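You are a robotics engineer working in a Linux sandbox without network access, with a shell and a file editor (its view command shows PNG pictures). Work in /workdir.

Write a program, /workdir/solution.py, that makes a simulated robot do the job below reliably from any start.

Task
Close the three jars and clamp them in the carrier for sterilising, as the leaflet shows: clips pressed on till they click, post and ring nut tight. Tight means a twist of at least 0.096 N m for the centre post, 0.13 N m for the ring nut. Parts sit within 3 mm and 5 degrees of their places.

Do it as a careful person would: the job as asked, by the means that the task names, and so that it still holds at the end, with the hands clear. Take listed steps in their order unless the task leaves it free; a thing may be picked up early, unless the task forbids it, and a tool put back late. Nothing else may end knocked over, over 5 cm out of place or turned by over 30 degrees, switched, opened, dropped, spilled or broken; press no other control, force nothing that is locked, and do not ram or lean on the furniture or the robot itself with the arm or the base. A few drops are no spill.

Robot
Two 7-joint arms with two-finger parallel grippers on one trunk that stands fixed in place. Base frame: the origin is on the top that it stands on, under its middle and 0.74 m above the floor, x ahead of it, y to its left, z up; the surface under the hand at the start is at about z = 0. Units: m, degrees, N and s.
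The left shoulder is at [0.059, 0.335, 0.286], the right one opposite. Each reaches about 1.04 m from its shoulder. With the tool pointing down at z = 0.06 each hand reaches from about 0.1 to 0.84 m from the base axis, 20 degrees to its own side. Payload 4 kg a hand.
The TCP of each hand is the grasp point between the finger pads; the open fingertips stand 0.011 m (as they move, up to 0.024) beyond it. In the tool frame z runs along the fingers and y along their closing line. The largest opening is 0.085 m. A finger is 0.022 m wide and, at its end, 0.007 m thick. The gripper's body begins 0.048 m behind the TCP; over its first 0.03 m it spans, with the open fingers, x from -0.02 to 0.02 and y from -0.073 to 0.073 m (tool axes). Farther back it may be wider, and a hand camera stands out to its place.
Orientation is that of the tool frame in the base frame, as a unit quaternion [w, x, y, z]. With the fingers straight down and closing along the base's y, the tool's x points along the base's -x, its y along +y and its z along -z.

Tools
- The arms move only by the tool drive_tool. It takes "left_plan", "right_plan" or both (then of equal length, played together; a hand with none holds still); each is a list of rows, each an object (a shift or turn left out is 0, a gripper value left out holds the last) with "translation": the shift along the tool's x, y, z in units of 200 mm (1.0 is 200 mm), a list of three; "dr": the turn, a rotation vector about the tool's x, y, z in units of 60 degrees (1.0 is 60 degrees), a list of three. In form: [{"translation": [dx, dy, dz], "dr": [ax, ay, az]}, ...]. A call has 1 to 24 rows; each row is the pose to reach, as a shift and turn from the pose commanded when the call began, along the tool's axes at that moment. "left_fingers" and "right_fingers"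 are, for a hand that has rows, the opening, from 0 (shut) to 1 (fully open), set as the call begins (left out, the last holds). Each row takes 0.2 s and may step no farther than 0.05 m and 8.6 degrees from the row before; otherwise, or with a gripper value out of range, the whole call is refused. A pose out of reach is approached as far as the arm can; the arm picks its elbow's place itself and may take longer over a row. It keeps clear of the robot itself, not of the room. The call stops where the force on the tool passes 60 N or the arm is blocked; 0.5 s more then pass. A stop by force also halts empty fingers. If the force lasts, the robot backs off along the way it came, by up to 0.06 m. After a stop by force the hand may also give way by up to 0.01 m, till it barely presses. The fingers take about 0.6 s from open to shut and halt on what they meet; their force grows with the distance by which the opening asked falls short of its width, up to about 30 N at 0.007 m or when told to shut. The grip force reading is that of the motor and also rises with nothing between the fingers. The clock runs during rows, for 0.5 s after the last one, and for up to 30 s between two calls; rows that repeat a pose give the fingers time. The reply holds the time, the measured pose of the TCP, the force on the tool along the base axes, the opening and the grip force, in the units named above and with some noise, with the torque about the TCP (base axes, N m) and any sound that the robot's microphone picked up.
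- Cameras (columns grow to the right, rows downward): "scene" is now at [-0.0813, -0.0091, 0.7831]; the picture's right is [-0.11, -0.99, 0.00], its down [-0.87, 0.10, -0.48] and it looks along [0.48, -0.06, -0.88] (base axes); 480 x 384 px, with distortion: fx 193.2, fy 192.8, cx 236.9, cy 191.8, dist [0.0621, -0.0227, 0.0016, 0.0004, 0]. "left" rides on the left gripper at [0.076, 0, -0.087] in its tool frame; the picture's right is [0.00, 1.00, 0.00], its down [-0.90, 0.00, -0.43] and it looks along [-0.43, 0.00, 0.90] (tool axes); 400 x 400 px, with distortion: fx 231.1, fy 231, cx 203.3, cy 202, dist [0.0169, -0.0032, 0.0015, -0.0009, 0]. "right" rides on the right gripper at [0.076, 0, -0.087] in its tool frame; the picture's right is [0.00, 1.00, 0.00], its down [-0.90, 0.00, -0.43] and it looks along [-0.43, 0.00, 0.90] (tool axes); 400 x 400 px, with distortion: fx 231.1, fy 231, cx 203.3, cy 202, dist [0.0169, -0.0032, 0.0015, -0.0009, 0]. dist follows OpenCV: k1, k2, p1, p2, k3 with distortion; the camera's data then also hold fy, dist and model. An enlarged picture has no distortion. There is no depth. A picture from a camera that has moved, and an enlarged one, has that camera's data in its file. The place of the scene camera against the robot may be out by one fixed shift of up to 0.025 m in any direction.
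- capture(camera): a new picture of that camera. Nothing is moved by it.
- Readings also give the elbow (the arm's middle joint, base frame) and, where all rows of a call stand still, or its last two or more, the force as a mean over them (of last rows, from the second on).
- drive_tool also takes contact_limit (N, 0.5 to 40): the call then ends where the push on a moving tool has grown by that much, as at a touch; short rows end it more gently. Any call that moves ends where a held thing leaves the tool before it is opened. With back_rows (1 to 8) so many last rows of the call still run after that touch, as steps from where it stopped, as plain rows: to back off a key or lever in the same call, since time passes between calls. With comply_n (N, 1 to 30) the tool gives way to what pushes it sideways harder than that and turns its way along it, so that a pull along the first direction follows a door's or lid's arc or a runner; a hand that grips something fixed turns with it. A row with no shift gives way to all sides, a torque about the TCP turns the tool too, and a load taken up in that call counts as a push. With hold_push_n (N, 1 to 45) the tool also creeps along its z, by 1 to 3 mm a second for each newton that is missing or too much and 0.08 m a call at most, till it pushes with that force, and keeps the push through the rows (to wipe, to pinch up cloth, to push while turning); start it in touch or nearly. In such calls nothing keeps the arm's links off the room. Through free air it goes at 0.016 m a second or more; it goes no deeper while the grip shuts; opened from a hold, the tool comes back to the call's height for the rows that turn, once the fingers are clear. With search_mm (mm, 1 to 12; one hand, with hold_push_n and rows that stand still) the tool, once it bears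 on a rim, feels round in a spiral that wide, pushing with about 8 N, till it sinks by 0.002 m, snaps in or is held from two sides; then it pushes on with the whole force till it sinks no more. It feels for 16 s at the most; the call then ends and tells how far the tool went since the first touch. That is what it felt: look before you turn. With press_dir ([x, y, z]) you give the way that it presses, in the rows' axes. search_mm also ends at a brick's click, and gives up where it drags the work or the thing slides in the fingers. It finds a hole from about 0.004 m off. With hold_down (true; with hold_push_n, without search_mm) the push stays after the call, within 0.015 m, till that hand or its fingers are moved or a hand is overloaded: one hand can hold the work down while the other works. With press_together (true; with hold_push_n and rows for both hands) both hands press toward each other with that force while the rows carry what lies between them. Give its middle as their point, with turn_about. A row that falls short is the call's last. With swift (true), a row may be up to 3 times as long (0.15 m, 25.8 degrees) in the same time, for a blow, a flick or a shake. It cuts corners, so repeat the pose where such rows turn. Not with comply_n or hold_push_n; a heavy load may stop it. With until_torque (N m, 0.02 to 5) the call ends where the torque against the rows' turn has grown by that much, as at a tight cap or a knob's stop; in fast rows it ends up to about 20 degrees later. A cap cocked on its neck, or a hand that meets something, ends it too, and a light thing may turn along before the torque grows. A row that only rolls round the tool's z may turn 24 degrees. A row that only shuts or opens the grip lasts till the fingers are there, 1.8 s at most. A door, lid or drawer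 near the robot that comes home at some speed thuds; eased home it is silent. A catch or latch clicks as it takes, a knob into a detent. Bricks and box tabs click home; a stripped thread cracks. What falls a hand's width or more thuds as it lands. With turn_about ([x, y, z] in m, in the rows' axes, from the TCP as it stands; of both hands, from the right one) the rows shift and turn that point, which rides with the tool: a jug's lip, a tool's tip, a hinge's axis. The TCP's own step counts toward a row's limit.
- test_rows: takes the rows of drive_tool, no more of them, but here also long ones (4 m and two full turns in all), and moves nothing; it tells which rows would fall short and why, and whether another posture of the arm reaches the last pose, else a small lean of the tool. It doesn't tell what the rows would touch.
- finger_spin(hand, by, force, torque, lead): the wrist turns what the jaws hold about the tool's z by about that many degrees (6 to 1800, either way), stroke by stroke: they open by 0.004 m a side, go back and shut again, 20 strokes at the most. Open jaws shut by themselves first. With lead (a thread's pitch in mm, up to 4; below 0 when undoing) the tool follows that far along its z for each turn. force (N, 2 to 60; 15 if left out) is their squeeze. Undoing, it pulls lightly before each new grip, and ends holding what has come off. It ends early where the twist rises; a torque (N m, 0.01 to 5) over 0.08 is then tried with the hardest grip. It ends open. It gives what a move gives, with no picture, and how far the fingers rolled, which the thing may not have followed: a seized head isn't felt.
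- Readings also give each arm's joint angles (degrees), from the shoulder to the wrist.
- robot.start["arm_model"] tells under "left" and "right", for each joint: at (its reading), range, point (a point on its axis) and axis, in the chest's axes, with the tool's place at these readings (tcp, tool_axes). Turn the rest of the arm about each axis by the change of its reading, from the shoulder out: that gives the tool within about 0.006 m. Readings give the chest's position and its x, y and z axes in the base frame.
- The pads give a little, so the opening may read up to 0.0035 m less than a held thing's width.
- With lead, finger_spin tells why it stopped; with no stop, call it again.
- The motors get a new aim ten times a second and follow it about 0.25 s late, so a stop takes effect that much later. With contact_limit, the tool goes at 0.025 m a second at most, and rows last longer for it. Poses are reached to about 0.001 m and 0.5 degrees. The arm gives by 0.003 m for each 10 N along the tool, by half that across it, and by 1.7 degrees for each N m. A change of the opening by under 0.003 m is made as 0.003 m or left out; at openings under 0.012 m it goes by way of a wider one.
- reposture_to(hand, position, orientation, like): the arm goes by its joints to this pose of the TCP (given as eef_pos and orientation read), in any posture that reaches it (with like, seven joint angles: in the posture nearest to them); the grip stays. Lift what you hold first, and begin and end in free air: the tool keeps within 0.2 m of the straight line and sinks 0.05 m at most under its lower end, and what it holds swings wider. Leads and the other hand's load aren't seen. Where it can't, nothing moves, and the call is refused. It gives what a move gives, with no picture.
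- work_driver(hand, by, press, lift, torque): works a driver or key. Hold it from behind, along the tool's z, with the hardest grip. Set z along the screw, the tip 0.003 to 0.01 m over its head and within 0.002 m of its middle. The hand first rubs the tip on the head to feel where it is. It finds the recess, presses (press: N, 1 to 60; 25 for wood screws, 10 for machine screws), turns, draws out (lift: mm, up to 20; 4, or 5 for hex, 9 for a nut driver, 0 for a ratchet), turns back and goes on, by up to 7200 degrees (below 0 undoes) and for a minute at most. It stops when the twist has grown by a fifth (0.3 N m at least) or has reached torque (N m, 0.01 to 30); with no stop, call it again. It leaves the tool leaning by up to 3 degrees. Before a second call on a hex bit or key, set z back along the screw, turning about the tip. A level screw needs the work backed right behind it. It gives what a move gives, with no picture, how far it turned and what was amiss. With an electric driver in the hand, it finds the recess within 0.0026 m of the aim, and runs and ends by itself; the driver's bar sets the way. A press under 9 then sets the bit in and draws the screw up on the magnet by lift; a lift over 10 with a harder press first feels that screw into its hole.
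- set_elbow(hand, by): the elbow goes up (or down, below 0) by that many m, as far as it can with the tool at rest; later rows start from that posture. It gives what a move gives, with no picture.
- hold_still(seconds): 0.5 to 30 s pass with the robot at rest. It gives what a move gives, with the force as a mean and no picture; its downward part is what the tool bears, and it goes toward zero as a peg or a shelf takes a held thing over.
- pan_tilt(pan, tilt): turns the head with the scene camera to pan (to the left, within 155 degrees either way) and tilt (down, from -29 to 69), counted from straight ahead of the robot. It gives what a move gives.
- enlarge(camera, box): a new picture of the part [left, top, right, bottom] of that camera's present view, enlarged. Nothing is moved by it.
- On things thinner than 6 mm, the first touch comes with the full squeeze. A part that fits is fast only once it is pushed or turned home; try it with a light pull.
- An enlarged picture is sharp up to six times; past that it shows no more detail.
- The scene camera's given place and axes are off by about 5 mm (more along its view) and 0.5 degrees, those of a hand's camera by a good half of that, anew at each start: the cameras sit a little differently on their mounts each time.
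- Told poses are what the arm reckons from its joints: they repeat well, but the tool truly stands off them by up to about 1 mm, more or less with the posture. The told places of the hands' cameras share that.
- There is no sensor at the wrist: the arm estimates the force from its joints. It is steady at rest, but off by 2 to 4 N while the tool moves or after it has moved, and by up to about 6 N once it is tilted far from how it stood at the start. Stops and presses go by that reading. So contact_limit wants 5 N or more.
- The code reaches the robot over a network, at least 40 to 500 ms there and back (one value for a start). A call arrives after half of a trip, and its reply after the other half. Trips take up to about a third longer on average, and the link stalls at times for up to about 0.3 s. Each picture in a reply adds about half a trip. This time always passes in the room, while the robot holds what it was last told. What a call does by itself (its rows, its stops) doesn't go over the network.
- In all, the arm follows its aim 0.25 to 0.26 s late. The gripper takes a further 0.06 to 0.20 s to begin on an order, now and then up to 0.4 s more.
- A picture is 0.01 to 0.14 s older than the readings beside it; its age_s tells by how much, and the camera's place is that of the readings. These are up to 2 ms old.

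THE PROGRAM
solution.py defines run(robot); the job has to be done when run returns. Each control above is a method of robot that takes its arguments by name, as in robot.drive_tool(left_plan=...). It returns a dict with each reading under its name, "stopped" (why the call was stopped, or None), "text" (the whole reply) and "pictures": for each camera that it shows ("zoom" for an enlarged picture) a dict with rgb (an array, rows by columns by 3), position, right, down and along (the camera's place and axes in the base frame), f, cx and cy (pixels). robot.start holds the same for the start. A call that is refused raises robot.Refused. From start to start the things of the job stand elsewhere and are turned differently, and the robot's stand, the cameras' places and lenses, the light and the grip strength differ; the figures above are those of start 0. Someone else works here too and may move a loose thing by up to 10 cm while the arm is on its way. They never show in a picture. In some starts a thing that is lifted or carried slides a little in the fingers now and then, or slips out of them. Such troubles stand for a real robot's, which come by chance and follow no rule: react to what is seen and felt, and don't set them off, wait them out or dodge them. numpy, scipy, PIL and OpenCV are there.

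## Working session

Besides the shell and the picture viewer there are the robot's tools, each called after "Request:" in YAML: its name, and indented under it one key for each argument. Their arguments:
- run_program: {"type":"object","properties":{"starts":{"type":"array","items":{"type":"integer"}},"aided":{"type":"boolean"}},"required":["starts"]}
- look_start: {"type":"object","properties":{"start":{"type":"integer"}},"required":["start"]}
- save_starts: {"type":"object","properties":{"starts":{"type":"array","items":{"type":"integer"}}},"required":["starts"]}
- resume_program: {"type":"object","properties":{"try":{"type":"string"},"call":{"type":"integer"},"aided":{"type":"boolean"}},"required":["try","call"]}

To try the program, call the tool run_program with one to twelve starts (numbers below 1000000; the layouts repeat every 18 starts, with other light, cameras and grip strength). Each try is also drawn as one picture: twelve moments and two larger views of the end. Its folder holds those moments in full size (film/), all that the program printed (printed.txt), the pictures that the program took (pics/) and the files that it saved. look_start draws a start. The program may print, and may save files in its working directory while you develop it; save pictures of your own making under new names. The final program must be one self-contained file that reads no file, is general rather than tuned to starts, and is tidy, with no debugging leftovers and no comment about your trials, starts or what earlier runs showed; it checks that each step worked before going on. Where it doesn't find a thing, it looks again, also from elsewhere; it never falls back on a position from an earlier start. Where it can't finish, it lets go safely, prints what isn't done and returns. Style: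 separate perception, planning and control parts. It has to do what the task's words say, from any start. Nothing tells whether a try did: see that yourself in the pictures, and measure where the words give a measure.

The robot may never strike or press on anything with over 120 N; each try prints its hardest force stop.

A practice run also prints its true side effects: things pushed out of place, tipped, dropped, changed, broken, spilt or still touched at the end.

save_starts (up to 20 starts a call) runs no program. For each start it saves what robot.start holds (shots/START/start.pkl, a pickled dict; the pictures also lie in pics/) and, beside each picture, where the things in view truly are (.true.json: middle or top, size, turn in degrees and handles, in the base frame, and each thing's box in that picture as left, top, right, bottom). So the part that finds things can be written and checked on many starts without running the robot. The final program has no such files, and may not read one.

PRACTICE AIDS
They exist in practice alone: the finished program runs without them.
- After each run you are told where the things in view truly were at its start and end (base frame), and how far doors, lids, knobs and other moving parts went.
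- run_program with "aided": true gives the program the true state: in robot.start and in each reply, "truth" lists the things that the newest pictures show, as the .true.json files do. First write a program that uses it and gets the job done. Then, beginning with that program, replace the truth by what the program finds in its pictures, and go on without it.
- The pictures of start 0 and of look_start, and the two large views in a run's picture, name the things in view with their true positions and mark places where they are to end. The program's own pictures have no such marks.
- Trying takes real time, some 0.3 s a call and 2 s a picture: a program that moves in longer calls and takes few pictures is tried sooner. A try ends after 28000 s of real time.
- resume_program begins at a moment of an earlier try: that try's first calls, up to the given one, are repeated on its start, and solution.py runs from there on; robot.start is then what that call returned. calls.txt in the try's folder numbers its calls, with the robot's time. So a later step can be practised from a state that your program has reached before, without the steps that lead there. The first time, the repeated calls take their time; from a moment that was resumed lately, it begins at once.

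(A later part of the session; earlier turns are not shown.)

```bash
cd /workdir && cat src/00_head.py src/10_geometry.py src/20_parts.py src/30_picture.py
```

```text
"""Closes three jars and clamps them in the sterilising carrier.

The steps follow the leaflet: centre post, jars, seals, lids, clips, holder, ring nut.
Lengths are in metres and angles in degrees; a pose is a 4 x 4 matrix in the base frame.
"""
import contextlib
import copy
import functools
import itertools

import cv2
import numpy as np
from scipy import ndimage
from scipy.optimize import least_squares
from scipy.spatial import ConvexHull
from scipy.spatial.transform import Rotation

MM = 0.001
X, Y, Z = np.eye(3)


class Setback(Exception):
    """A step did not work out, but may be tried again."""


class Unreachable(Setback):
    """No free way to a pose was found; nothing has moved."""


# ======================================================================================
# Geometry
# ======================================================================================

def norm(v):
    v = np.asarray(v)
    return np.sqrt(np.einsum("...i,...i", v, v))


def unit(v):
    v = np.asarray(v, float)
    return v / np.maximum(norm(v), 1e-12)[..., None]


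def wrap(angle, period=360.0):
    return (angle + period / 2) % period - period / 2


def heading(angle):
    return np.array([np.cos(np.radians(angle)), np.sin(np.radians(angle)), 0.0])


def bearing(v):
    return np.degrees(np.arctan2(v[1], v[0]))


def angle_between(a, b):
    return np.degrees(np.arccos(np.clip(np.sum(unit(a) * unit(b), axis=-1), -1, 1)))


def shift(x, y=None, z=None):
    pose = np.eye(4)
    pose[:3, 3] = x if y is None else (x, y, z)
    return pose


def turn(axis, angle):
    pose = np.eye(4)
    pose[:3, :3] = Rotation.from_rotvec(unit(axis) * np.radians(angle)).as_matrix()
    return pose


def frame(origin, y_axis, z_axis):
    """The pose with this z axis and a y axis as near to the given one as can be."""
    z_axis = unit(z_axis)
    x_axis = unit(np.cross(y_axis, z_axis))
    pose = shift(origin)
    pose[:3, :3] = np.c_[x_axis, np.cross(z_axis, x_axis), z_axis]
    return pose


def inverse(pose):
    return np.linalg.inv(pose)


def carry(pose, points):
    """Points (n, 3) moved by a pose, or by each of a stack of poses."""
    points = np.asarray(points, float)
    moved = points @ np.swapaxes(pose[..., :3, :3], -1, -2)
    return moved + (pose[..., None, :3, 3] if points.ndim > 1 else pose[..., :3, 3])


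def twist(vector):
    """The small move given by a shift and a rotation vector (radians)."""
    pose = shift(vector[:3])
    pose[:3, :3] = Rotation.from_rotvec(vector[3:]).as_matrix()
    return pose


def turn_vector(a, b):
    """The rotation vector, in the axes of a, that turns pose a into pose b."""
    return Rotation.from_matrix(a[:3, :3].T @ b[:3, :3]).as_rotvec(degrees=True)


def gap(a, b):
    """The distance and the angle between two poses."""
    return norm(a[:3, 3] - b[:3, 3]), norm(turn_vector(a, b))


def turned_about(pose, point, axis, angle):
    return shift(point) @ turn(axis, angle) @ shift(-np.asarray(point)) @ pose


def line(a, b, step=0.04, angle=7.5, extra_turns=0):
    """Evenly spaced poses from just after a to b; whole turns about the vertical may be added."""
    swing = Rotation.from_matrix(b[:3, :3] @ a[:3, :3].T)
    spin = 2 * np.degrees(np.arctan2(*swing.as_quat(canonical=True)[2:]))
    lean = (Rotation.from_euler("z", -spin, degrees=True) * swing).as_rotvec(degrees=True)
    spin += 360 * extra_turns
    count = max(norm(b[:3, 3] - a[:3, 3]) / step, np.hypot(spin, norm(lean)) / angle, 1)
    share = np.linspace(0, 1, int(np.ceil(count - 1e-6)) + 1)[1:, None]
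    turns = (Rotation.from_rotvec(share * spin * Z, degrees=True)
             * Rotation.from_rotvec(share * lean, degrees=True))
    poses = np.tile(np.eye(4), (len(share), 1, 1))
    poses[:, :3, :3] = turns.as_matrix() @ a[:3, :3]
    poses[:, :3, 3] = a[:3, 3] + share * (b[:3, 3] - a[:3, 3])
    return poses


def polyline(poses, **spacing):
    return np.concatenate([line(a, b, **spacing) for a, b in zip(poses, poses[1:])])


def ticks(low, high, spacing):
    """The middles of equal stretches, none longer than spacing."""
    count = max(1, int(np.ceil((high - low) / spacing - 1e-6)))
    return low + (np.arange(count) + 0.5) * (high - low) / count


def grid(*axes):
    return np.stack(np.meshgrid(*axes, indexing="ij"), -1).reshape(-1, len(axes))


def spokes(radius, spacing):
    angles = ticks(0, 2 * np.pi, min(spacing / radius, 0.5))
    return np.c_[np.cos(angles), np.sin(angles), 0 * angles]


def edge_rows(pose, points, tangents, bulge=0.0):
    """Rows of point, tangent and bulge; the outline of a round body lies a bulge beside its centre line."""
    tangents = np.broadcast_to(tangents, points.shape) @ pose[:3, :3].T
    return np.c_[carry(pose, points), tangents, np.full(len(points), bulge)]


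class Box:
    """A box given by its extents along the axes of a pose."""

    def __init__(self, xs, ys, zs, pose=np.eye(4), scale=1.0):
        low, high = np.sort(np.array([xs, ys, zs], float) * scale).T
        self.half = (high - low) / 2
        self.pose = pose @ shift((high + low) / 2)

    def distance(self, points):
        beyond = np.abs((points - self.pose[:3, 3]) @ self.pose[:3, :3]) - self.half
        deepest = np.maximum(np.maximum(beyond[..., 0], beyond[..., 1]), beyond[..., 2])
        return norm(np.maximum(beyond, 0)) + np.minimum(deepest, 0)

    def corners(self):
        return carry(self.pose, np.array(list(itertools.product((-1, 1), repeat=3))) * self.half)

    def surface(self, spacing):
        steps = [np.linspace(-h, h, int(np.ceil(2 * h / spacing)) + 1) for h in self.half]
        points = grid(*steps)
        return carry(self.pose, points[(np.abs(points) > self.half - 1e-9).any(1)])

    def edges(self, spacing):
        rows = []
        for axis, signs in itertools.product(range(3), itertools.product((-1, 1), repeat=2)):
            if self.half[axis] > 1.5 * MM:
                along = ticks(-self.half[axis], self.half[axis], spacing)[:, None] * np.eye(3)[axis]
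                rows.append(edge_rows(self.pose, along + np.insert(signs, axis, 0) * self.half, np.eye(3)[axis]))
        return np.concatenate(rows)


class Cylinder:
    """A cylinder or tube round the z axis of a pose; its sizes are given in millimetres."""

    def __init__(self, radius, heights, bore=0.0, pose=np.eye(4)):
        self.radius, self.bore, self.pose = radius * MM, bore * MM, pose
        self.low, self.high = np.array(heights) * MM
        self.walls = [self.radius, self.bore] if bore else [self.radius]

    def distance(self, points):
        local = (points - self.pose[:3, 3]) @ self.pose[:3, :3]
        r, z = norm(local[..., :2]), local[..., 2]
        across = np.maximum(r - self.radius, self.bore - r) if self.bore else r - self.radius
        along = np.maximum(z - self.high, self.low - z)
        return np.hypot(np.maximum(across, 0), np.maximum(along, 0)) + np.minimum(np.maximum(across, along), 0)

    def surface(self, spacing):
        heights = np.linspace(self.low, self.high, int(np.ceil((self.high - self.low) / spacing)) + 1)
        circles = [(self.radius, z) for z in heights]
        circles += itertools.product(np.arange(self.bore or spacing / 2, self.radius, spacing), (self.low, self.high))
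        return carry(self.pose, np.concatenate([r * spokes(r, spacing) + z * Z for r, z in circles]))

    def edges(self, spacing):
        rows = [edge_rows(self.pose, r * spokes(r, spacing) + z * Z, np.cross(Z, spokes(r, spacing)))
                for r, z in itertools.product(self.walls, (self.low, self.high))]
        axis = ticks(self.low, self.high, spacing)[:, None] * Z
        return np.concatenate(rows + [edge_rows(self.pose, axis, Z, side * self.radius) for side in (1, -1)])


class Circle:
    """An edge alone, round the z axis of a pose; its sizes are given in millimetres."""

    def __init__(self, radius, height, pose=np.eye(4)):
        self.radius, self.height, self.pose = radius * MM, height * MM, pose

    def edges(self, spacing):
        out = spokes(self.radius, spacing)
        return edge_rows(self.pose, self.radius * out + self.height * Z, np.cross(Z, out))


class Torus:
    """A ring of round section about the z axis of a pose; its sizes are given in millimetres."""

    def __init__(self, radius, thickness, pose):
        self.radius, self.tube, self.pose = radius * MM, thickness / 2 * MM, pose

    def distance(self, points):
        local = (points - self.pose[:3, 3]) @ self.pose[:3, :3]
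        return np.hypot(norm(local[..., :2]) - self.radius, local[..., 2]) - self.tube

    def surface(self, spacing):
        out = spokes(self.radius, spacing)
        return carry(self.pose, np.concatenate([self.radius * out + self.tube * n for n in (out, -out, Z, -Z)]))

    def edges(self, spacing):
        out = spokes(self.radius, spacing)
        return np.concatenate([edge_rows(self.pose, self.radius * out, np.cross(Z, out), side * self.tube)
                               for side in (1, -1)])


def moved(solid, pose):
    twin = copy.copy(solid)
    twin.pose = pose @ solid.pose
    return twin


def nearest(solids, points):
    """The signed distance from each point to the nearest of some solids."""
    return np.min([solid.distance(points) for solid in solids], axis=0)


# ======================================================================================
# The parts
# ======================================================================================

def block(xs, ys, zs, pose=np.eye(4)):
    return Box(xs, ys, zs, pose, scale=MM)


class Kind:
    """A kind of part, in a frame that has z up and its origin under the middle when it stands.

    solids give its shape; where it is of glass, shown are the edges that can be seen and opaque
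    what hides things. A turn about z by period leaves it as it was (0: any turn does).
    rests are the directions in its frame that may point up when it lies on the table.
    colour is a hue, the spread of that hue and the least saturation.
    Rounded edges make it look smaller than it is: looks is the share that shows and the doubt about that.
    """

    def __init__(self, name, solids, period, rests=(Z,), colour=None, shown=None, opaque=None, spacing=2 * MM,
                 looks=(0.996, 0.005)):
        self.name, self.solids, self.period, self.rests, self.colour = name, solids, period, unit(rests), colour
        self.glass, self.opaque = shown is not None, solids if opaque is None else opaque
        self.edges = np.concatenate([solid.edges(spacing) for solid in shown or solids])
        self.surface = np.concatenate([solid.surface(1.5 * spacing) for solid in solids])
        self.hull = self.surface[ConvexHull(self.surface).vertices]
        self.extents = np.c_[self.hull.min(0), self.hull.max(0)]
        self.middle = self.extents.mean(1) * (1 if period == 360 else Z)
        self.radius = norm(self.hull - self.middle).max()
        self.outline = self.surface[::len(self.surface) // 150 + 1]
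        share, self.doubt = looks
        self.edges[:, :3] = self.middle + share * (self.edges[:, :3] - self.middle)
        self.edges[:, 6] *= share


RED, ORANGE, BRASS, GREEN, PALE_GREEN = (7, 7, 0.45), (18, 6, 0.7), (41, 8, 0.78), (143, 25, 0.33), (130, 45, 0.16)
BOARD_TOP, STICK_HEIGHT = 10 * MM, 8 * MM
CARRIER_ON_BOARD = shift(0.04, 0, BOARD_TOP) @ turn(Z, 60)
RING_PLACES = [turn(Z, angle) @ shift(57 * MM, 0, 0) for angle in (0, 120, 240)]

BOARD = Kind("board", [block((-150, 150), (-350, 350), (0, 10))], 180, spacing=8 * MM)
STICKS = Kind("sticks", [block((-30, 30), (side * 8, side * 14), (-STICK_HEIGHT / MM, 0)) for side in (1, -1)], 180)
CARRIER = Kind("carrier", [Cylinder(98, (0, 6.5)), Cylinder(95, (6.5, 8.7)), Cylinder(11, (8.7, 14.3)), Cylinder(4, (14.3, 29))]
               + [Cylinder(31.2, (8.7, 18.7), 29, place) for place in RING_PLACES], 120,
               spacing=4 * MM, looks=(0.996, 0.002))
POST = Kind("post", [Cylinder(9, (0, 97)), Cylinder(4, (97, 123)), Cylinder(2.9, (123, 124.3))], 0, (Z, X), BRASS,
            looks=(0.995, 0.02))
JAR = Kind("jar", [Cylinder(27.5, (0, 66.5)), Cylinder(31, (66.5, 70.5)), Cylinder(22.5, (70.5, 80))], 0,
           (Z, X + 0.05 * Z), RED, opaque=[Cylinder(24.9, (4.5, 59.5))], looks=(0.998, 0.002),
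           shown=[Cylinder(24.9, (4.5, 59.5)), Cylinder(27.5, (1, 65)), Circle(31, 66.5), Circle(31, 70.5),
                  Circle(22.7, 70.5), Circle(21.4, 79.8), Circle(20, 78)])
SEAL = Kind("seal", [Cylinder(30.5, (0, 2.5), 23.1), block((30, 37.7), (-5, 5), (0, 2.5))], 360, colour=ORANGE,
            looks=(1.0, 0.002))
LID = Kind("lid", [Cylinder(30.7, (0, 12.3)), Cylinder(12.1, (12.3, 15))], 0, (Z, -Z), PALE_GREEN, opaque=[], looks=(0.993, 0.003),
           shown=[Cylinder(30.7, (0.2, 10.7)), Circle(29, 12.4), Circle(24.6, 0), Circle(23.7, 7.8),
                  Circle(12.1, 12.3), Circle(12.1, 15)])
CLIP = Kind("clip", [block((-34, 34), (-7, 7), (26, 28)), block((-9, 9), (-7, 7), (38, 40))]
            + [block((side * a, side * b), (-7, 7), zs) for side in (1, -1)
               for a, b, zs in ((32.4, 34, (0, 26)), (30.4, 32.4, (1, 3)), (7, 9, (28, 38)))], 180, (Z, Y, X, -Z))
HOLDER = Kind("holder", [Cylinder(14, (0, 16.2), 4.4)]
              + [block((12, 65.8), (-7.5, 7.5), (0.5, 3.8), turn(Z, angle)) for angle in (0, 120, 240)], 120, (Z, -Z), GREEN,
              looks=(0.997, 0.012))
NUT = Kind("nut", [Cylinder(13.9, (0, 14.1)), Cylinder(12, (14.1, 17.2)), Torus(15.9, 6.4, shift(0, 0, 34.1 * MM) @ turn(X, 90))],
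           180, (Z, Y, Y + 0.8 * X, Y - 0.8 * X), BRASS)

STOCK = {SEAL: 3, HOLDER: 1, JAR: 3, LID: 3, NUT: 1, POST: 1, CLIP: 3}


class Part:
    """One thing on the table, with its pose as last seen; a part that has gone missing is lost."""

    def __init__(self, kind, pose):
        self.kind, self.pose = kind, pose
        self.held = self.lost = self.fitted = False

    def middle(self):
        return carry(self.pose, self.kind.middle)

    def placed(self, solids):
        return [moved(solid, self.pose) for solid in solids]

    def tilt(self):
        return angle_between(self.pose[:3, 2], Z)

    def bounds(self):
        return Box(*self.kind.extents, self.pose)


# ======================================================================================
# Perception: pictures
# ======================================================================================

CLEAR_EDGE = 5.0
EDGE_DIRECTIONS = 12


class Camera:
    """A camera; error is the move from where it is told to be to where it truly is, cast the colour it gives to grey."""

    def __init__(self, data, tool=np.eye(4)):
        self.error, self.cast = np.eye(4), np.ones(3, np.float32)
        self.f, self.centre = data["f"], np.array([data["cx"], data["cy"]])
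        self.size = np.array(data["rgb"].shape[1::-1])
        self.mount = inverse(tool) @ frame(data["position"], data["down"], data["along"])

    def window(self, tool, target, radius):
        """The box to enlarge so that it shows a ball, as nearly as the field of view allows."""
        seen = carry(inverse(tool @ self.mount @ self.error), target)
        depth = max(seen[2], radius)
        share = np.clip(2 * self.f * radius * max(norm(seen), depth) / depth ** 2 / self.size.min(), 1 / 6, 1)
        size = np.ceil(share * self.size)
        corner = np.clip(np.round(self.centre + self.f * seen[:2] / depth - size / 2), 0, self.size - size)
        return [int(v) for v in (*corner, *(corner + size))]


class Picture:
    """An enlarged, and so undistorted, picture. tool is the pose of the hand that took it, and hand its solids."""

    def __init__(self, data, camera, tool=np.eye(4), hand=()):
        self.camera, self.tool, self.hand = camera, tool, hand
        self.rgb = np.asarray(data["rgb"], np.float32)
        self.f, self.centre = data["f"], np.array([data["cx"], data["cy"]])
        self.size = np.array(self.rgb.shape[1::-1])

    @property
    def pose(self):
        return self.tool @ self.camera.mount @ self.camera.error

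    def tones(self):
        """Brightness, red over green and yellow over blue, all as logarithms."""
        return np.log(self.rgb + 12) @ np.float32([[1 / 3, 1, 0.5], [1 / 3, -1, 0.5], [1 / 3, 0, -1]])

    def slopes(self):
        """The structure tensor (xx, xy, yy) of the tones, in units of the picture's grain."""
        smooth = cv2.GaussianBlur(self.tones, (0, 0), 0.9)
        across, down = (cv2.Sobel(smooth, -1, *order, scale=1 / 8) for order in ((1, 0), (0, 1)))
        grain = np.maximum(np.percentile(np.hypot(across, down), 35, axis=(0, 1)), 0.002).astype(np.float32)
        across, down = across / grain, down / grain
        return np.dstack([(a * b).sum(-1) for a, b in ((across, across), (across, down), (down, down))])

    def contrast(self, pixels, normals):
        """The strength of edges at pixels (n, m, 2) that run square to normals (n, 2)."""
        xx, xy, yy = np.moveaxis(cv2.remap(self.slopes, pixels.astype(np.float32), None, cv2.INTER_CUBIC), -1, 0)
        nx, ny = normals.T[..., None]
        across = nx * nx * xx + 2 * nx * ny * xy + ny * ny * yy
        return np.sqrt(np.maximum(across - 1.5 * (xx + yy - across), 0))

    def edge_maps(self, reach):
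        """For each of some directions, how clearly an edge with that normal stands out within reach pixels."""
        xx, xy, yy = np.moveaxis(self.slopes, -1, 0)
        total, maps = xx + yy + 1e-6, []
        disc = cv2.getStructuringElement(cv2.MORPH_ELLIPSE, (2 * reach + 1,) * 2)
        for nx, ny in np.float32([heading(180 * k / EDGE_DIRECTIONS)[:2] for k in range(EDGE_DIRECTIONS)]):
            aligned = (nx * nx * xx + 2 * nx * ny * xy + ny * ny * yy) / total
            near = cv2.dilate(aligned ** 6 * total / (total + CLEAR_EDGE ** 2), disc)
            maps.append(cv2.GaussianBlur(near, (0, 0), reach / 2) - cv2.blur(near, (10 * reach + 21,) * 2))
        return np.stack(maps)

    def colour_map(self, hue, spread, least):
        balanced = cv2.GaussianBlur(self.rgb, (0, 0), 1) / self.camera.cast
        hues, saturations, _ = np.moveaxis(cv2.cvtColor(balanced, cv2.COLOR_RGB2HSV), -1, 0)
        return np.exp(-0.5 * (wrap(hues - hue) / spread) ** 2) * np.clip(4 * saturations / least - 3, 0, 1)

    def colours_at(self, points):
        pixels = self.project(points)
        columns, rows = pixels[self.inside(pixels)].astype(int).T
        return self.rgb[rows, columns]

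    def project(self, points, pose=None):
        pose = self.pose if pose is None else pose
        seen = (points - pose[:3, 3]) @ pose[:3, :3]
        return self.centre + self.f * seen[..., :2] / np.maximum(seen[..., 2:], 1e-3)

    def inside(self, pixels, border=2):
        return ((pixels > border) & (pixels < self.size - 1 - border)).all(-1)

    def on_level(self, pixels, height):
        """Where the rays through pixels meet a level plane."""
        rays = np.c_[(np.reshape(pixels, (-1, 2)) - self.centre) / self.f, np.ones(np.size(pixels) // 2)] @ self.pose[:3, :3].T
        return self.pose[:3, 3] + rays * ((height - self.pose[2, 3]) / np.minimum(rays[:, 2:], -1e-3))


def colour_cast(pictures, board):
    """The colour in which some pictures of one camera show the grey board."""
    points = carry(board, grid(*(ticks(low, high, 0.01) for low, high in BOARD.extents[:2]), (BOARD_TOP,)))
    colours = np.concatenate([picture.colours_at(points) for picture in pictures]) + 1
    return np.median(colours / colours.mean(1, keepdims=True), axis=0)


def hidden(points, eye, solids, reach=0.12):
    """Whether any of the solids lies on the first stretch of the way from each point to the eye."""
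    if not len(solids):
        return np.zeros(len(points), bool)
    way, gone = unit(eye - points), np.full(len(points), 0.6 * MM)
    length, blocked = np.minimum(norm(eye - points) - 0.03, reach), np.zeros(len(points), bool)
    for _ in range(40):
        live = np.flatnonzero(~blocked & (gone < length))
        if not len(live):
            break
        free = nearest(solids, points[live] + gone[live, None] * way[live])
        blocked[live] = free < -0.1 * MM
        gone[live] += np.maximum(free, 0) + 0.7 * MM
    return blocked
```

```bash
cd /workdir && cat src/32_fit.py src/34_search.py src/40_kin.py
```

```text
# ======================================================================================
# Perception: fitting a part's edges to pictures
# ======================================================================================

ARM_ERROR = 0.6 * MM


def outline(edges, pose, eye):
    """The points and tangents of a part's edges as an eye sees them."""
    points, tangents = carry(pose, edges[..., :3]), edges[..., 3:6] @ np.swapaxes(pose[..., :3, :3], -1, -2)
    bulge, aside = edges[..., 6:], np.cross(tangents, points - eye)
    sine = np.clip(bulge / np.maximum(norm(aside), MM)[..., None], -0.5, 0.5)
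    return points + bulge * (np.sqrt(1 - sine ** 2) * unit(aside) + sine * np.cross(tangents, unit(aside))), tangents


def visible_edges(kind, pose, picture, blockers=()):
    eye = picture.pose[:3, 3]
    points, tangents = outline(kind.edges, pose, eye)
    keep = picture.inside(picture.project(points)) & (norm(np.cross(tangents, unit(points - eye))) > 0.25)
    for solids, place, reach in ((kind.opaque, pose, 2 * kind.radius), (picture.hand, picture.tool, 0.25),
                                 (blockers, np.eye(4), 0.2)):
        local = inverse(place)
        keep[keep] = ~hidden(carry(local, points[keep]), carry(local, eye), solids, reach)
    return kind.edges[keep]


class Trace:
    """A part's visible edges in one picture, matched to the edges that the picture shows.

    offset is how far the camera seems to have stood from its place; axes has its z along the line of sight.
    """

    def __init__(self, kind, pose, picture, blockers=()):
        self.picture, self.edges = picture, visible_edges(kind, pose, picture, blockers)
        self.offset = np.zeros(3)
        self.sight = carry(inverse(picture.pose), carry(pose, kind.middle))
        self.axes = frame(self.sight, Y, self.sight)[:3, :3]

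    def project(self, pose):
        """Sets the edges' places and normals in the picture, and its pixels per metre there."""
        self.camera = self.picture.pose @ shift(self.offset)
        self.points, tangents = outline(self.edges, pose, self.camera[:3, 3])
        self.pixels = self.picture.project(self.points, self.camera)
        along = unit(self.picture.project(self.points + MM * tangents, self.camera) - self.pixels)
        self.normals = np.c_[-along[:, 1], along[:, 0]]
        self.seen = (self.points - self.camera[:3, 3]) @ self.camera[:3, :3]
        self.scale = self.picture.f / np.maximum(self.seen[:, 2], 0.02)

    def match(self, pose, reach):
        """For each edge point the distance to the likeliest edge in the picture, and its weight."""
        self.project(pose)
        spread = max(reach * np.median(self.scale), 0.9)
        steps = np.arange(-int(2 * spread) - 2, int(2 * spread) + 3)
        strength = self.picture.contrast(self.pixels[:, None] + steps[:, None] * self.normals[:, None], self.normals)
        before, here, after = strength[:, :-2], strength[:, 1:-1], strength[:, 2:]
        places = steps[1:-1] + np.clip((after - before) / np.maximum(4 * here - 2 * before - 2 * after, 1e-6), -0.5, 0.5)
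        weights = ((here > before) & (here >= after)) * here ** 2 / (here ** 2 + CLEAR_EDGE ** 2)
        weights = weights * np.exp(-0.5 * (places / spread) ** 2)
        best = np.arange(len(weights)), (weights * here ** 0.25).argmax(1)
        return places[best] / self.scale, weights[best]

    def levers(self, centre):
        """How the edges move along their normals as the part moves, and as the camera does."""
        ray = self.seen[:, :2] / self.seen[:, 2:]
        push = np.c_[self.normals, -(self.normals * ray).sum(1)]
        world = push @ self.camera[:3, :3].T
        return np.c_[world, np.cross(self.points - centre, world)], -np.c_[push, np.cross(self.seen, push)]


def leeway(shifts, turns, axes=np.eye(4)):
    """The weights that tie a fit to its first guess, from the expected errors (mm, degrees) along some axes."""
    spread = np.r_[np.broadcast_to(shifts, 3) * MM, np.radians(np.broadcast_to(turns, 3))]
    return np.kron(np.eye(2), axes[:3, :3].T) / spread[:, None]


FREE = leeway(10, 15)
STANDING = leeway((10, 10, 0.01), (0.01, 0.01, 15))
NUDGED = leeway((2, 2, 0.8), (0.01, 0.01, 2))


class Fit:
    """The pose of a part that agrees best with some pictures. score is the share of its edges that show."""

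    REACHES = (3 * MM, 1.5 * MM, 0.8 * MM, 0.4 * MM)

    def __init__(self, kind, guess, pictures, ties=FREE, reaches=REACHES, blockers=(), calibrate=False):
        self.kind, self.guess, self.pose, self.ties = kind, guess, guess, ties
        self.calibrate, self.traces = calibrate, []
        offsets = {}
        for reach in reaches:
            self.traces = [Trace(kind, self.pose, picture, blockers) for picture in pictures]
            self.traces = [trace for trace in self.traces if len(trace.edges) > 5]
            for trace in self.traces:
                trace.offset = offsets.setdefault(trace.picture, trace.offset)
            for _ in range(3):
                self.improve(reach)
        weights = np.concatenate([trace.match(self.pose, 0.4 * MM)[1] for trace in self.traces] + [np.zeros(1)])
        self.score, self.support = weights.mean(), len(weights)

    def improve(self, reach):
        """One least-squares step for the pose, a small offset of each picture and perhaps the camera's error."""
        centre, count = carry(self.pose, self.kind.middle), 12 + 3 * len(self.traces)
        gone = np.r_[centre - carry(self.guess, self.kind.middle),
                     Rotation.from_matrix(self.pose[:3, :3] @ self.guess[:3, :3].T).as_rotvec()]
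        rows, wanted = [np.c_[self.ties, np.zeros((6, count - 6))]], [-self.ties @ gone]
        mounting = leeway((2, 2, 3), 0.3) if self.calibrate else leeway(1e-4, 1e-4)
        error = self.traces[0].picture.camera.error if self.calibrate and self.traces else np.eye(4)
        rows.append(np.c_[np.zeros((6, 6)), mounting, np.zeros((6, count - 12))])
        wanted.append(-mounting @ np.r_[error[:3, 3], np.radians(turn_vector(np.eye(4), error))])
        for index, trace in enumerate(self.traces):
            misses, weights = trace.match(self.pose, reach)
            weights = np.sqrt(weights * min(1, 30 / len(weights))) / (0.8 * reach)
            part, camera = trace.levers(centre)
            own = np.eye(count)[12 + 3 * index:15 + 3 * index]
            spread = np.hypot(ARM_ERROR if len(self.traces) > 1 else 1e-5, self.kind.doubt * norm(trace.sight) * Z)
            stay = trace.axes.T / spread[:, None]
            rows += [(np.c_[part, camera, np.zeros((len(part), count - 12))] + camera[:, :3] @ own) * weights[:, None],
                     stay @ own]
            wanted += [misses * weights, -stay @ trace.offset]
        rows, wanted = np.concatenate(rows), np.concatenate(wanted)
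        step = np.linalg.solve(rows.T @ rows, rows.T @ wanted)
        self.pose = shift(centre) @ twist(step[:6]) @ shift(-centre) @ self.pose
        for trace, change in zip(self.traces, step[12:].reshape(-1, 3)):
            trace.offset += change
        if self.calibrate and self.traces:
            self.traces[0].picture.camera.error = error @ twist(step[6:12])


# ======================================================================================
# Perception: searching pictures for a part
# ======================================================================================

PATCH = 0.08


def ball_directions(count):
    height = ticks(-1, 1, 2 / count)
    angle = np.pi * (3 - np.sqrt(5)) * np.arange(count)
    return np.c_[np.sqrt(1 - height ** 2)[:, None] * np.c_[np.cos(angle), np.sin(angle)], height]


def thinned(items, count):
    return items[np.linspace(0, len(items) - 1, count).astype(int)]


def stretches(features, count):
    """Weights (count, n) that average over groups of like rows, the groups being grown from far-apart seeds."""
    seeds = [features[norm(features - features.mean(0)).argmax()]]
    while len(seeds) < count:
        seeds.append(features[norm(features[:, None] - np.array(seeds)).min(1).argmax()])
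    for _ in range(4):
        weights = np.exp(-(norm(features - np.array(seeds)[:, None]) / 0.3) ** 2) + 1e-12
        weights /= weights.sum(0)
        weights /= weights.sum(1, keepdims=True)
        seeds = weights @ features
    return weights


class Template:
    """For each side from which a kind may be seen, a sample of the edges that show, sorted into stretches."""

    SIDES = ball_directions(150)
    STRETCHES = 7

    def __init__(self, kind):
        eyes = kind.middle + 0.3 * self.SIDES[:, None]
        points, tangents = outline(kind.edges, np.eye(4), eyes)
        shows = norm(np.cross(tangents, unit(points - eyes))) > 0.6
        shows[shows] = ~hidden(points[shows], np.broadcast_to(eyes, points.shape)[shows], kind.opaque)
        self.kind, self.weights = kind, []
        self.samples = np.array([thinned(np.flatnonzero(row), 64) for row in shows])
        for side, seen, sample in zip(self.SIDES, points, self.samples):
            flat = frame(kind.middle, Z, side)[:3, :2]
            doubled = 2 * np.arctan2(*(tangents[sample] @ flat).T)
            features = np.c_[seen[sample] @ flat / kind.radius, 0.4 * np.cos(doubled), 0.4 * np.sin(doubled)]
            self.weights.append(stretches(features, self.STRETCHES))
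        self.weights = np.array(self.weights)
        inner = grid(*(ticks(low, high, 2.5 * MM) for low, high in kind.extents))
        self.core = thinned(inner[nearest(kind.opaque or kind.solids, inner) < -0.7 * MM], 23) if kind.colour else None

    def project(self, poses, picture):
        """For each pose the edge points that show, the directions of their normals, and the stretches' weights."""
        eye = picture.pose[:3, 3]
        sides = (np.einsum("nji,nj->ni", poses[:, :3, :3], eye - carry(poses, self.kind.middle)) @ self.SIDES.T).argmax(1)
        points, tangents = outline(self.kind.edges[self.samples[sides]], poses, eye)
        along = picture.project(points + MM * tangents) - picture.project(points)
        normals = np.round(np.arctan2(along[..., 0], -along[..., 1]) / np.pi * EDGE_DIRECTIONS)
        return points, normals.astype(np.int32) % EDGE_DIRECTIONS, self.weights[sides]


@functools.cache
def template(kind):
    return Template(kind)


def weighted_samples(picture, maps, points, layers, weights, shifts):
    """Sums (poses, sums, shifts) over what some layers of maps hold where shifted points show in a picture."""
    maps[:, [0, -1]] = maps[:, :, [0, -1]] = 0
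    points, moves = np.float32(carry(inverse(picture.pose), points))[..., None], np.float32(shifts @ picture.pose[:3, :3]).T
    sums, (_, height, width) = [], maps.shape
    for batch in np.array_split(np.arange(len(points)), len(points) * len(shifts) // 2000 + 1):
        scale = np.float32(picture.f) / np.maximum(points[batch, :, 2] + moves[2], 0.01)
        column, row = (np.clip((points[batch, :, k] + moves[k]) * scale + np.float32(picture.centre[k] + 0.5),
                               0, size - 1).astype(np.int32) for k, size in enumerate((width, height)))
        sums.append(np.float32(weights[batch]) @ maps.take((layers[batch, :, None] * height + row) * width + column))
    return np.concatenate(sums)


class Scan:
    """Rates many poses of a part at once, by its colour and by the edges within a tolerance of its outline."""

    def __init__(self, pictures, tolerance):
        self.edges, self.colours = {}, {}
        for picture in pictures:
            distance = (picture.pose[2, 3] - 0.02) / max(-picture.pose[2, 2], 0.5)
            self.edges[picture] = picture.edge_maps(max(1, round(tolerance * picture.f / distance)))

    def blank(self, points):
        """Disregards what the pictures show within the outline of some points."""
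        for picture, maps in self.edges.items():
            if (carry(inverse(picture.pose), points)[:, 2] > 0.02).all():
                covered = np.zeros(maps.shape[1:], np.uint8)
                cv2.fillConvexPoly(covered, cv2.convexHull(picture.project(points).astype(np.int32)), 1)
                maps[:, cv2.dilate(covered, np.ones((7, 7))) > 0] = 0

    def edge_share(self, kind, poses, shifts, picture):
        """How much of the outline shows; a stretch that is missing altogether counts heavily."""
        shares = weighted_samples(picture, self.edges[picture], *template(kind).project(poses, picture), shifts)
        return np.exp(np.log(np.maximum(shares, 0) + 0.03).mean(1)) - 0.03

    def colour_share(self, kind, poses, shifts, picture):
        if (picture, kind.colour) not in self.colours:
            self.colours[picture, kind.colour] = picture.colour_map(*kind.colour)[None]
        points = carry(poses, template(kind).core)
        layers = np.zeros(points.shape[:2], np.int32)
        return weighted_samples(picture, self.colours[picture, kind.colour], points, layers,
                                layers[:, None] + 1 / layers.shape[1], shifts)[:, 0]

    def rate(self, kind, poses, shifts):
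        """The rating of each pose, moved by each shift."""
        total, views = np.zeros((len(poses), len(shifts))), np.zeros(len(shifts))
        middles = carry(poses, kind.middle).mean(0) + shifts
        around = middles + 0.8 * kind.radius * np.array([X, Y, -X, -Y])[:, None]
        for picture in self.edges:
            weight = picture.inside(picture.project(around)).mean(0) ** 3
            in_view = weight > 0.1
            if in_view.any():
                rating = self.edge_share(kind, poses, shifts[in_view], picture)
                if kind.colour:
                    rating += 0.3 * self.colour_share(kind, poses, shifts[in_view], picture)
                total[:, in_view] += weight[in_view] * rating
                views += weight * in_view
        return total / np.maximum(views, 0.4)


@functools.cache
def attitudes(kind, leans=(0,)):
    """Poses of a kind in all its rests and turns, with its middle above the origin and its foot at z = 0."""
    poses = []
    for rest in kind.rests:
        level = inverse(frame(np.zeros(3), np.cross(rest, X + 0.1 * Y), rest)) @ shift(-kind.middle)
        span = norm(np.cross(kind.hull - kind.middle, rest)).max()
        for yaw in ticks(0, kind.period if abs(rest[2]) == 1 else 360, np.degrees(7 * MM / span)):
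            poses += [turn(heading(yaw + way), lean) @ turn(Z, yaw) @ level
                      for lean in leans for way in range(0, 360, 45 if lean else 360)]
    poses = np.array(poses)
    poses[:, 2, 3] -= carry(poses, kind.hull)[..., 2].min(1)
    return poses


def difference(kind, a, b):
    """How far two poses of a kind differ, as far as its shape lets one tell."""
    return nearest(kind.solids, carry(inverse(a) @ b, kind.outline)).max()


def peaks(kind, scan, poses, shifts, count, apart):
    """The best rated of some poses and shifts, none of them like a better one."""
    ratings = scan.rate(kind, poses, shifts)
    found = []
    for index in np.argsort(-ratings.max(1))[:30 * count]:
        pose = shift(shifts[ratings[index].argmax()]) @ poses[index]
        if len(found) < count and all(difference(kind, pose, other) > apart for other in found):
            found.append(pose)
    return found


def polished(kind, scan, pose):
    """Climbs from a pose to a better rated one nearby; gives the rating and that pose."""
    for step in (2.5 * MM, 1.5 * MM, 1.0 * MM):
        middle, moves = carry(pose, kind.middle), grid(*[(-1, 0, 1)] * 3)
        poses = np.tile(np.eye(4), (len(moves), 1, 1))
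        poses[:, :3, :3] = Rotation.from_rotvec(1.5 * step / kind.radius * moves).as_matrix()
        poses = shift(middle) @ poses @ shift(-middle) @ pose
        ratings = scan.rate(kind, poses, step * moves)
        best = np.unravel_index(ratings.argmax(), ratings.shape)
        pose = shift(step * moves[best[1]]) @ poses[best[0]]
    return ratings.max(), pose


def guesses(kind, point, pictures, spread=0.014):
    """Likely poses of a kind that rests in any attitude near a point: (rating, pose), the best first."""
    across = ticks(-spread, spread, 3.5 * MM)
    rough = peaks(kind, Scan(pictures, 2.2 * MM), shift(point) @ attitudes(kind, (0, 13, 26)),
                  grid(across, across, (-5 * MM, 0, 5 * MM)), 12, 3 * MM)
    scan = Scan(pictures, 1.0 * MM)
    return sorted((polished(kind, scan, pose) for pose in rough), key=lambda guess: -guess[0])


def clarity(fit):
    """How well a fit shows the part itself, and not just edges of other things: about 1 where it is there."""
    scan, here = Scan([trace.picture for trace in fit.traces], 0.6 * MM), (fit.kind, fit.pose[None], np.zeros((1, 3)))
    if not scan.edges:
        return 0.0
    share = np.mean([scan.edge_share(*here, picture) for picture in scan.edges])
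    colour = np.mean([scan.colour_share(*here, picture) for picture in scan.edges]) if fit.kind.colour else 1
    return np.sqrt(fit.score * max(share, 0)) * min(1, colour / 0.3) / {JAR: 0.27, LID: 0.4}.get(fit.kind, 0.5)


def identify(kind, point, pictures, blockers=()):
    """The best fit of a kind that rests in any attitude near a point."""
    return max((Fit(kind, pose, pictures, reaches=Fit.REACHES[1:], blockers=blockers)
                for _, pose in guesses(kind, point, pictures)[:3]), key=lambda fit: fit.score)


def sightings(kind, scan, places, leans=(0,)):
    """Where in the square patches round some places a kind may lie: (rating, pose), the best first."""
    across = ticks(-PATCH / 2, PATCH / 2, 3.4 * MM)
    shifts, poses, found = grid(across, across, (0,)), attitudes(kind, leans), []
    for place in places:
        ratings = scan.rate(kind, shift(place) @ poses, shifts)
        best = ratings.max(0).reshape(len(across), -1)
        for index in np.flatnonzero((best == ndimage.maximum_filter(best, 7)) & (best > 0.1)):
            found.append((best.flat[index], shift(place + shifts[index]) @ poses[ratings[:, index].argmax()]))
    return sorted(found, key=lambda sighting: -sighting[0])


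# ======================================================================================
# Planning: the arm
# ======================================================================================

def skew(v):
    return np.cross(np.eye(3), v)


def about(axis, angles):
    """Rotation matrices about one axis, for an array of angles in radians."""
    k = skew(axis)
    return np.eye(3) + np.sin(angles)[..., None, None] * k + (1 - np.cos(angles))[..., None, None] * (k @ k)


class Kinematics:
    """One seven-joint arm. Postures are arrays (n, 7) of joint angles."""

    def __init__(self, model, chest):
        self.rest = np.array(model["at"])
        self.low, self.high = np.array(model["range"]).T
        self.points = carry(chest, model["point"])
        self.axes = unit(np.array(model["axis"]) @ chest[:3, :3].T)
        self.tool = chest @ frame(model["tcp"], *model["tool_axes"][1:])
        upright, points, axes = (part[0] for part in self.forward(np.zeros((1, 7))))
        self.upright = upright[:3, :3]
        self.signs = np.sign(axes.sum(1))
        self.shoulder = points[1]
        self.lengths = norm(np.diff([points[1], points[3], points[5], upright[:3, 3]], axis=0))

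    def forward(self, postures):
        """The tool's poses, and a point on each joint's axis with that axis."""
        angles = np.radians(postures - self.rest)
        rot, origin = np.tile(np.eye(3), (len(angles), 1, 1)), np.zeros((len(angles), 3))
        points, axes = [], []
        for joint, (point, axis) in enumerate(zip(self.points, self.axes)):
            points.append(rot @ point + origin)
            axes.append(rot @ axis)
            rot = rot @ about(axis, angles[:, joint])
            origin = points[-1] - rot @ point
        poses = np.tile(np.eye(4), (len(angles), 1, 1))
        poses[:, :3, :3], poses[:, :3, 3] = rot, origin
        return poses @ self.tool, np.stack(points, 1), np.stack(axes, 1)

    def nudge(self, postures, target):
        """The least joint motion towards a pose, and how far off the tool was before it."""
        tool, points, axes = self.forward(postures)
        spin = np.cross(tool[:, :3, :3], target[..., :3, :3], axis=-2).sum(-1) / 2
        error = np.c_[target[..., :3, 3] - tool[:, :3, 3], spin]
        levers = np.concatenate([np.cross(axes, tool[:, None, :3, 3] - points), axes], -1)
        weights = np.linalg.solve(np.swapaxes(levers, 1, 2) @ levers + 2e-5 * np.eye(6), error[..., None])
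        return postures + np.degrees(levers @ weights)[..., 0], norm(error)

    def follow(self, postures, path):
        """How the arm, from each posture, takes a path of poses: (n, rows, 7), and whether it can."""
        trace, able = [], np.ones(len(postures), bool)
        for target in path:
            before = postures
            for _ in range(3):
                postures, error = self.nudge(postures, target)
            able &= (error < 0.003) & (np.abs(postures - before).max(1) < 35)
            trace.append(postures)
        return np.stack(trace, 1), able

    def slack(self, postures):
        """The distance to the nearest joint stop."""
        return np.minimum(postures - self.low, self.high - postures).min(-1)

    def roll_room(self, posture):
        """How far the last joint can still turn the tool about its z."""
        return self.high[6] - posture[6] if self.axes[6] @ self.tool[:3, 2] > 0 else posture[6] - self.low[6]

    def within_reach(self, poses):
        """Whether the elbow can bend and stretch far enough for each of a stack of poses."""
        upper, fore, hand = self.lengths
        span = norm(poses[:, :3, 3] - hand * poses[:, :3, 2] - self.shoulder)
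        bend = np.degrees(np.arccos(np.clip((span ** 2 - upper ** 2 - fore ** 2) / (2 * upper * fore), -1, 1)))
        return (bend > self.low[3] + 15) & (bend < self.high[3] - 7)

    def postures(self, target, swivel_step=12):
        """A spread of postures that reach a pose."""
        upper, fore, hand = self.lengths
        reach = target[:3, 3] - hand * target[:3, 2] - self.shoulder
        span = norm(reach)
        if not abs(upper - fore) < span < upper + fore:
            return np.zeros((0, 7))
        along = (span ** 2 + upper ** 2 - fore ** 2) / (2 * span)
        across = frame(self.shoulder, Z, reach)[:3, :2]
        swivel = np.radians(np.arange(-90, 91, swivel_step))
        elbow = along * unit(reach) + np.sqrt(upper ** 2 - along ** 2) * np.c_[np.sin(swivel), np.cos(swivel)] @ across.T
        found = []
        for shoulder_side, wrist_side in itertools.product((1, -1), repeat=2):
            rot, angles = np.tile(np.eye(3), (len(elbow), 1, 1)), []
            for link, side in ((elbow, shoulder_side), (reach - elbow, 1), (target[:3, 2], wrist_side)):
                x, y, z = np.einsum("nji,nj->in", rot, np.broadcast_to(unit(link), elbow.shape))
                angles += [np.arctan2(side * y, side * x), side * np.arccos(np.clip(z, -1, 1))]
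                rot = rot @ about(Z, angles[-2]) @ about(Y, angles[-1])
            rest = np.swapaxes(rot, 1, 2) @ target[:3, :3] @ self.upright.T
            angles.append(np.arctan2(rest[:, 1, 0], rest[:, 0, 0]))
            found.append(np.degrees(angles).T * self.signs)
        found = np.concatenate(found)
        found = found[self.slack(found) > -3]
        for _ in range(4):
            found, error = self.nudge(found, target)
        return found[(error < 0.001) & (self.slack(found) > 0)]
```

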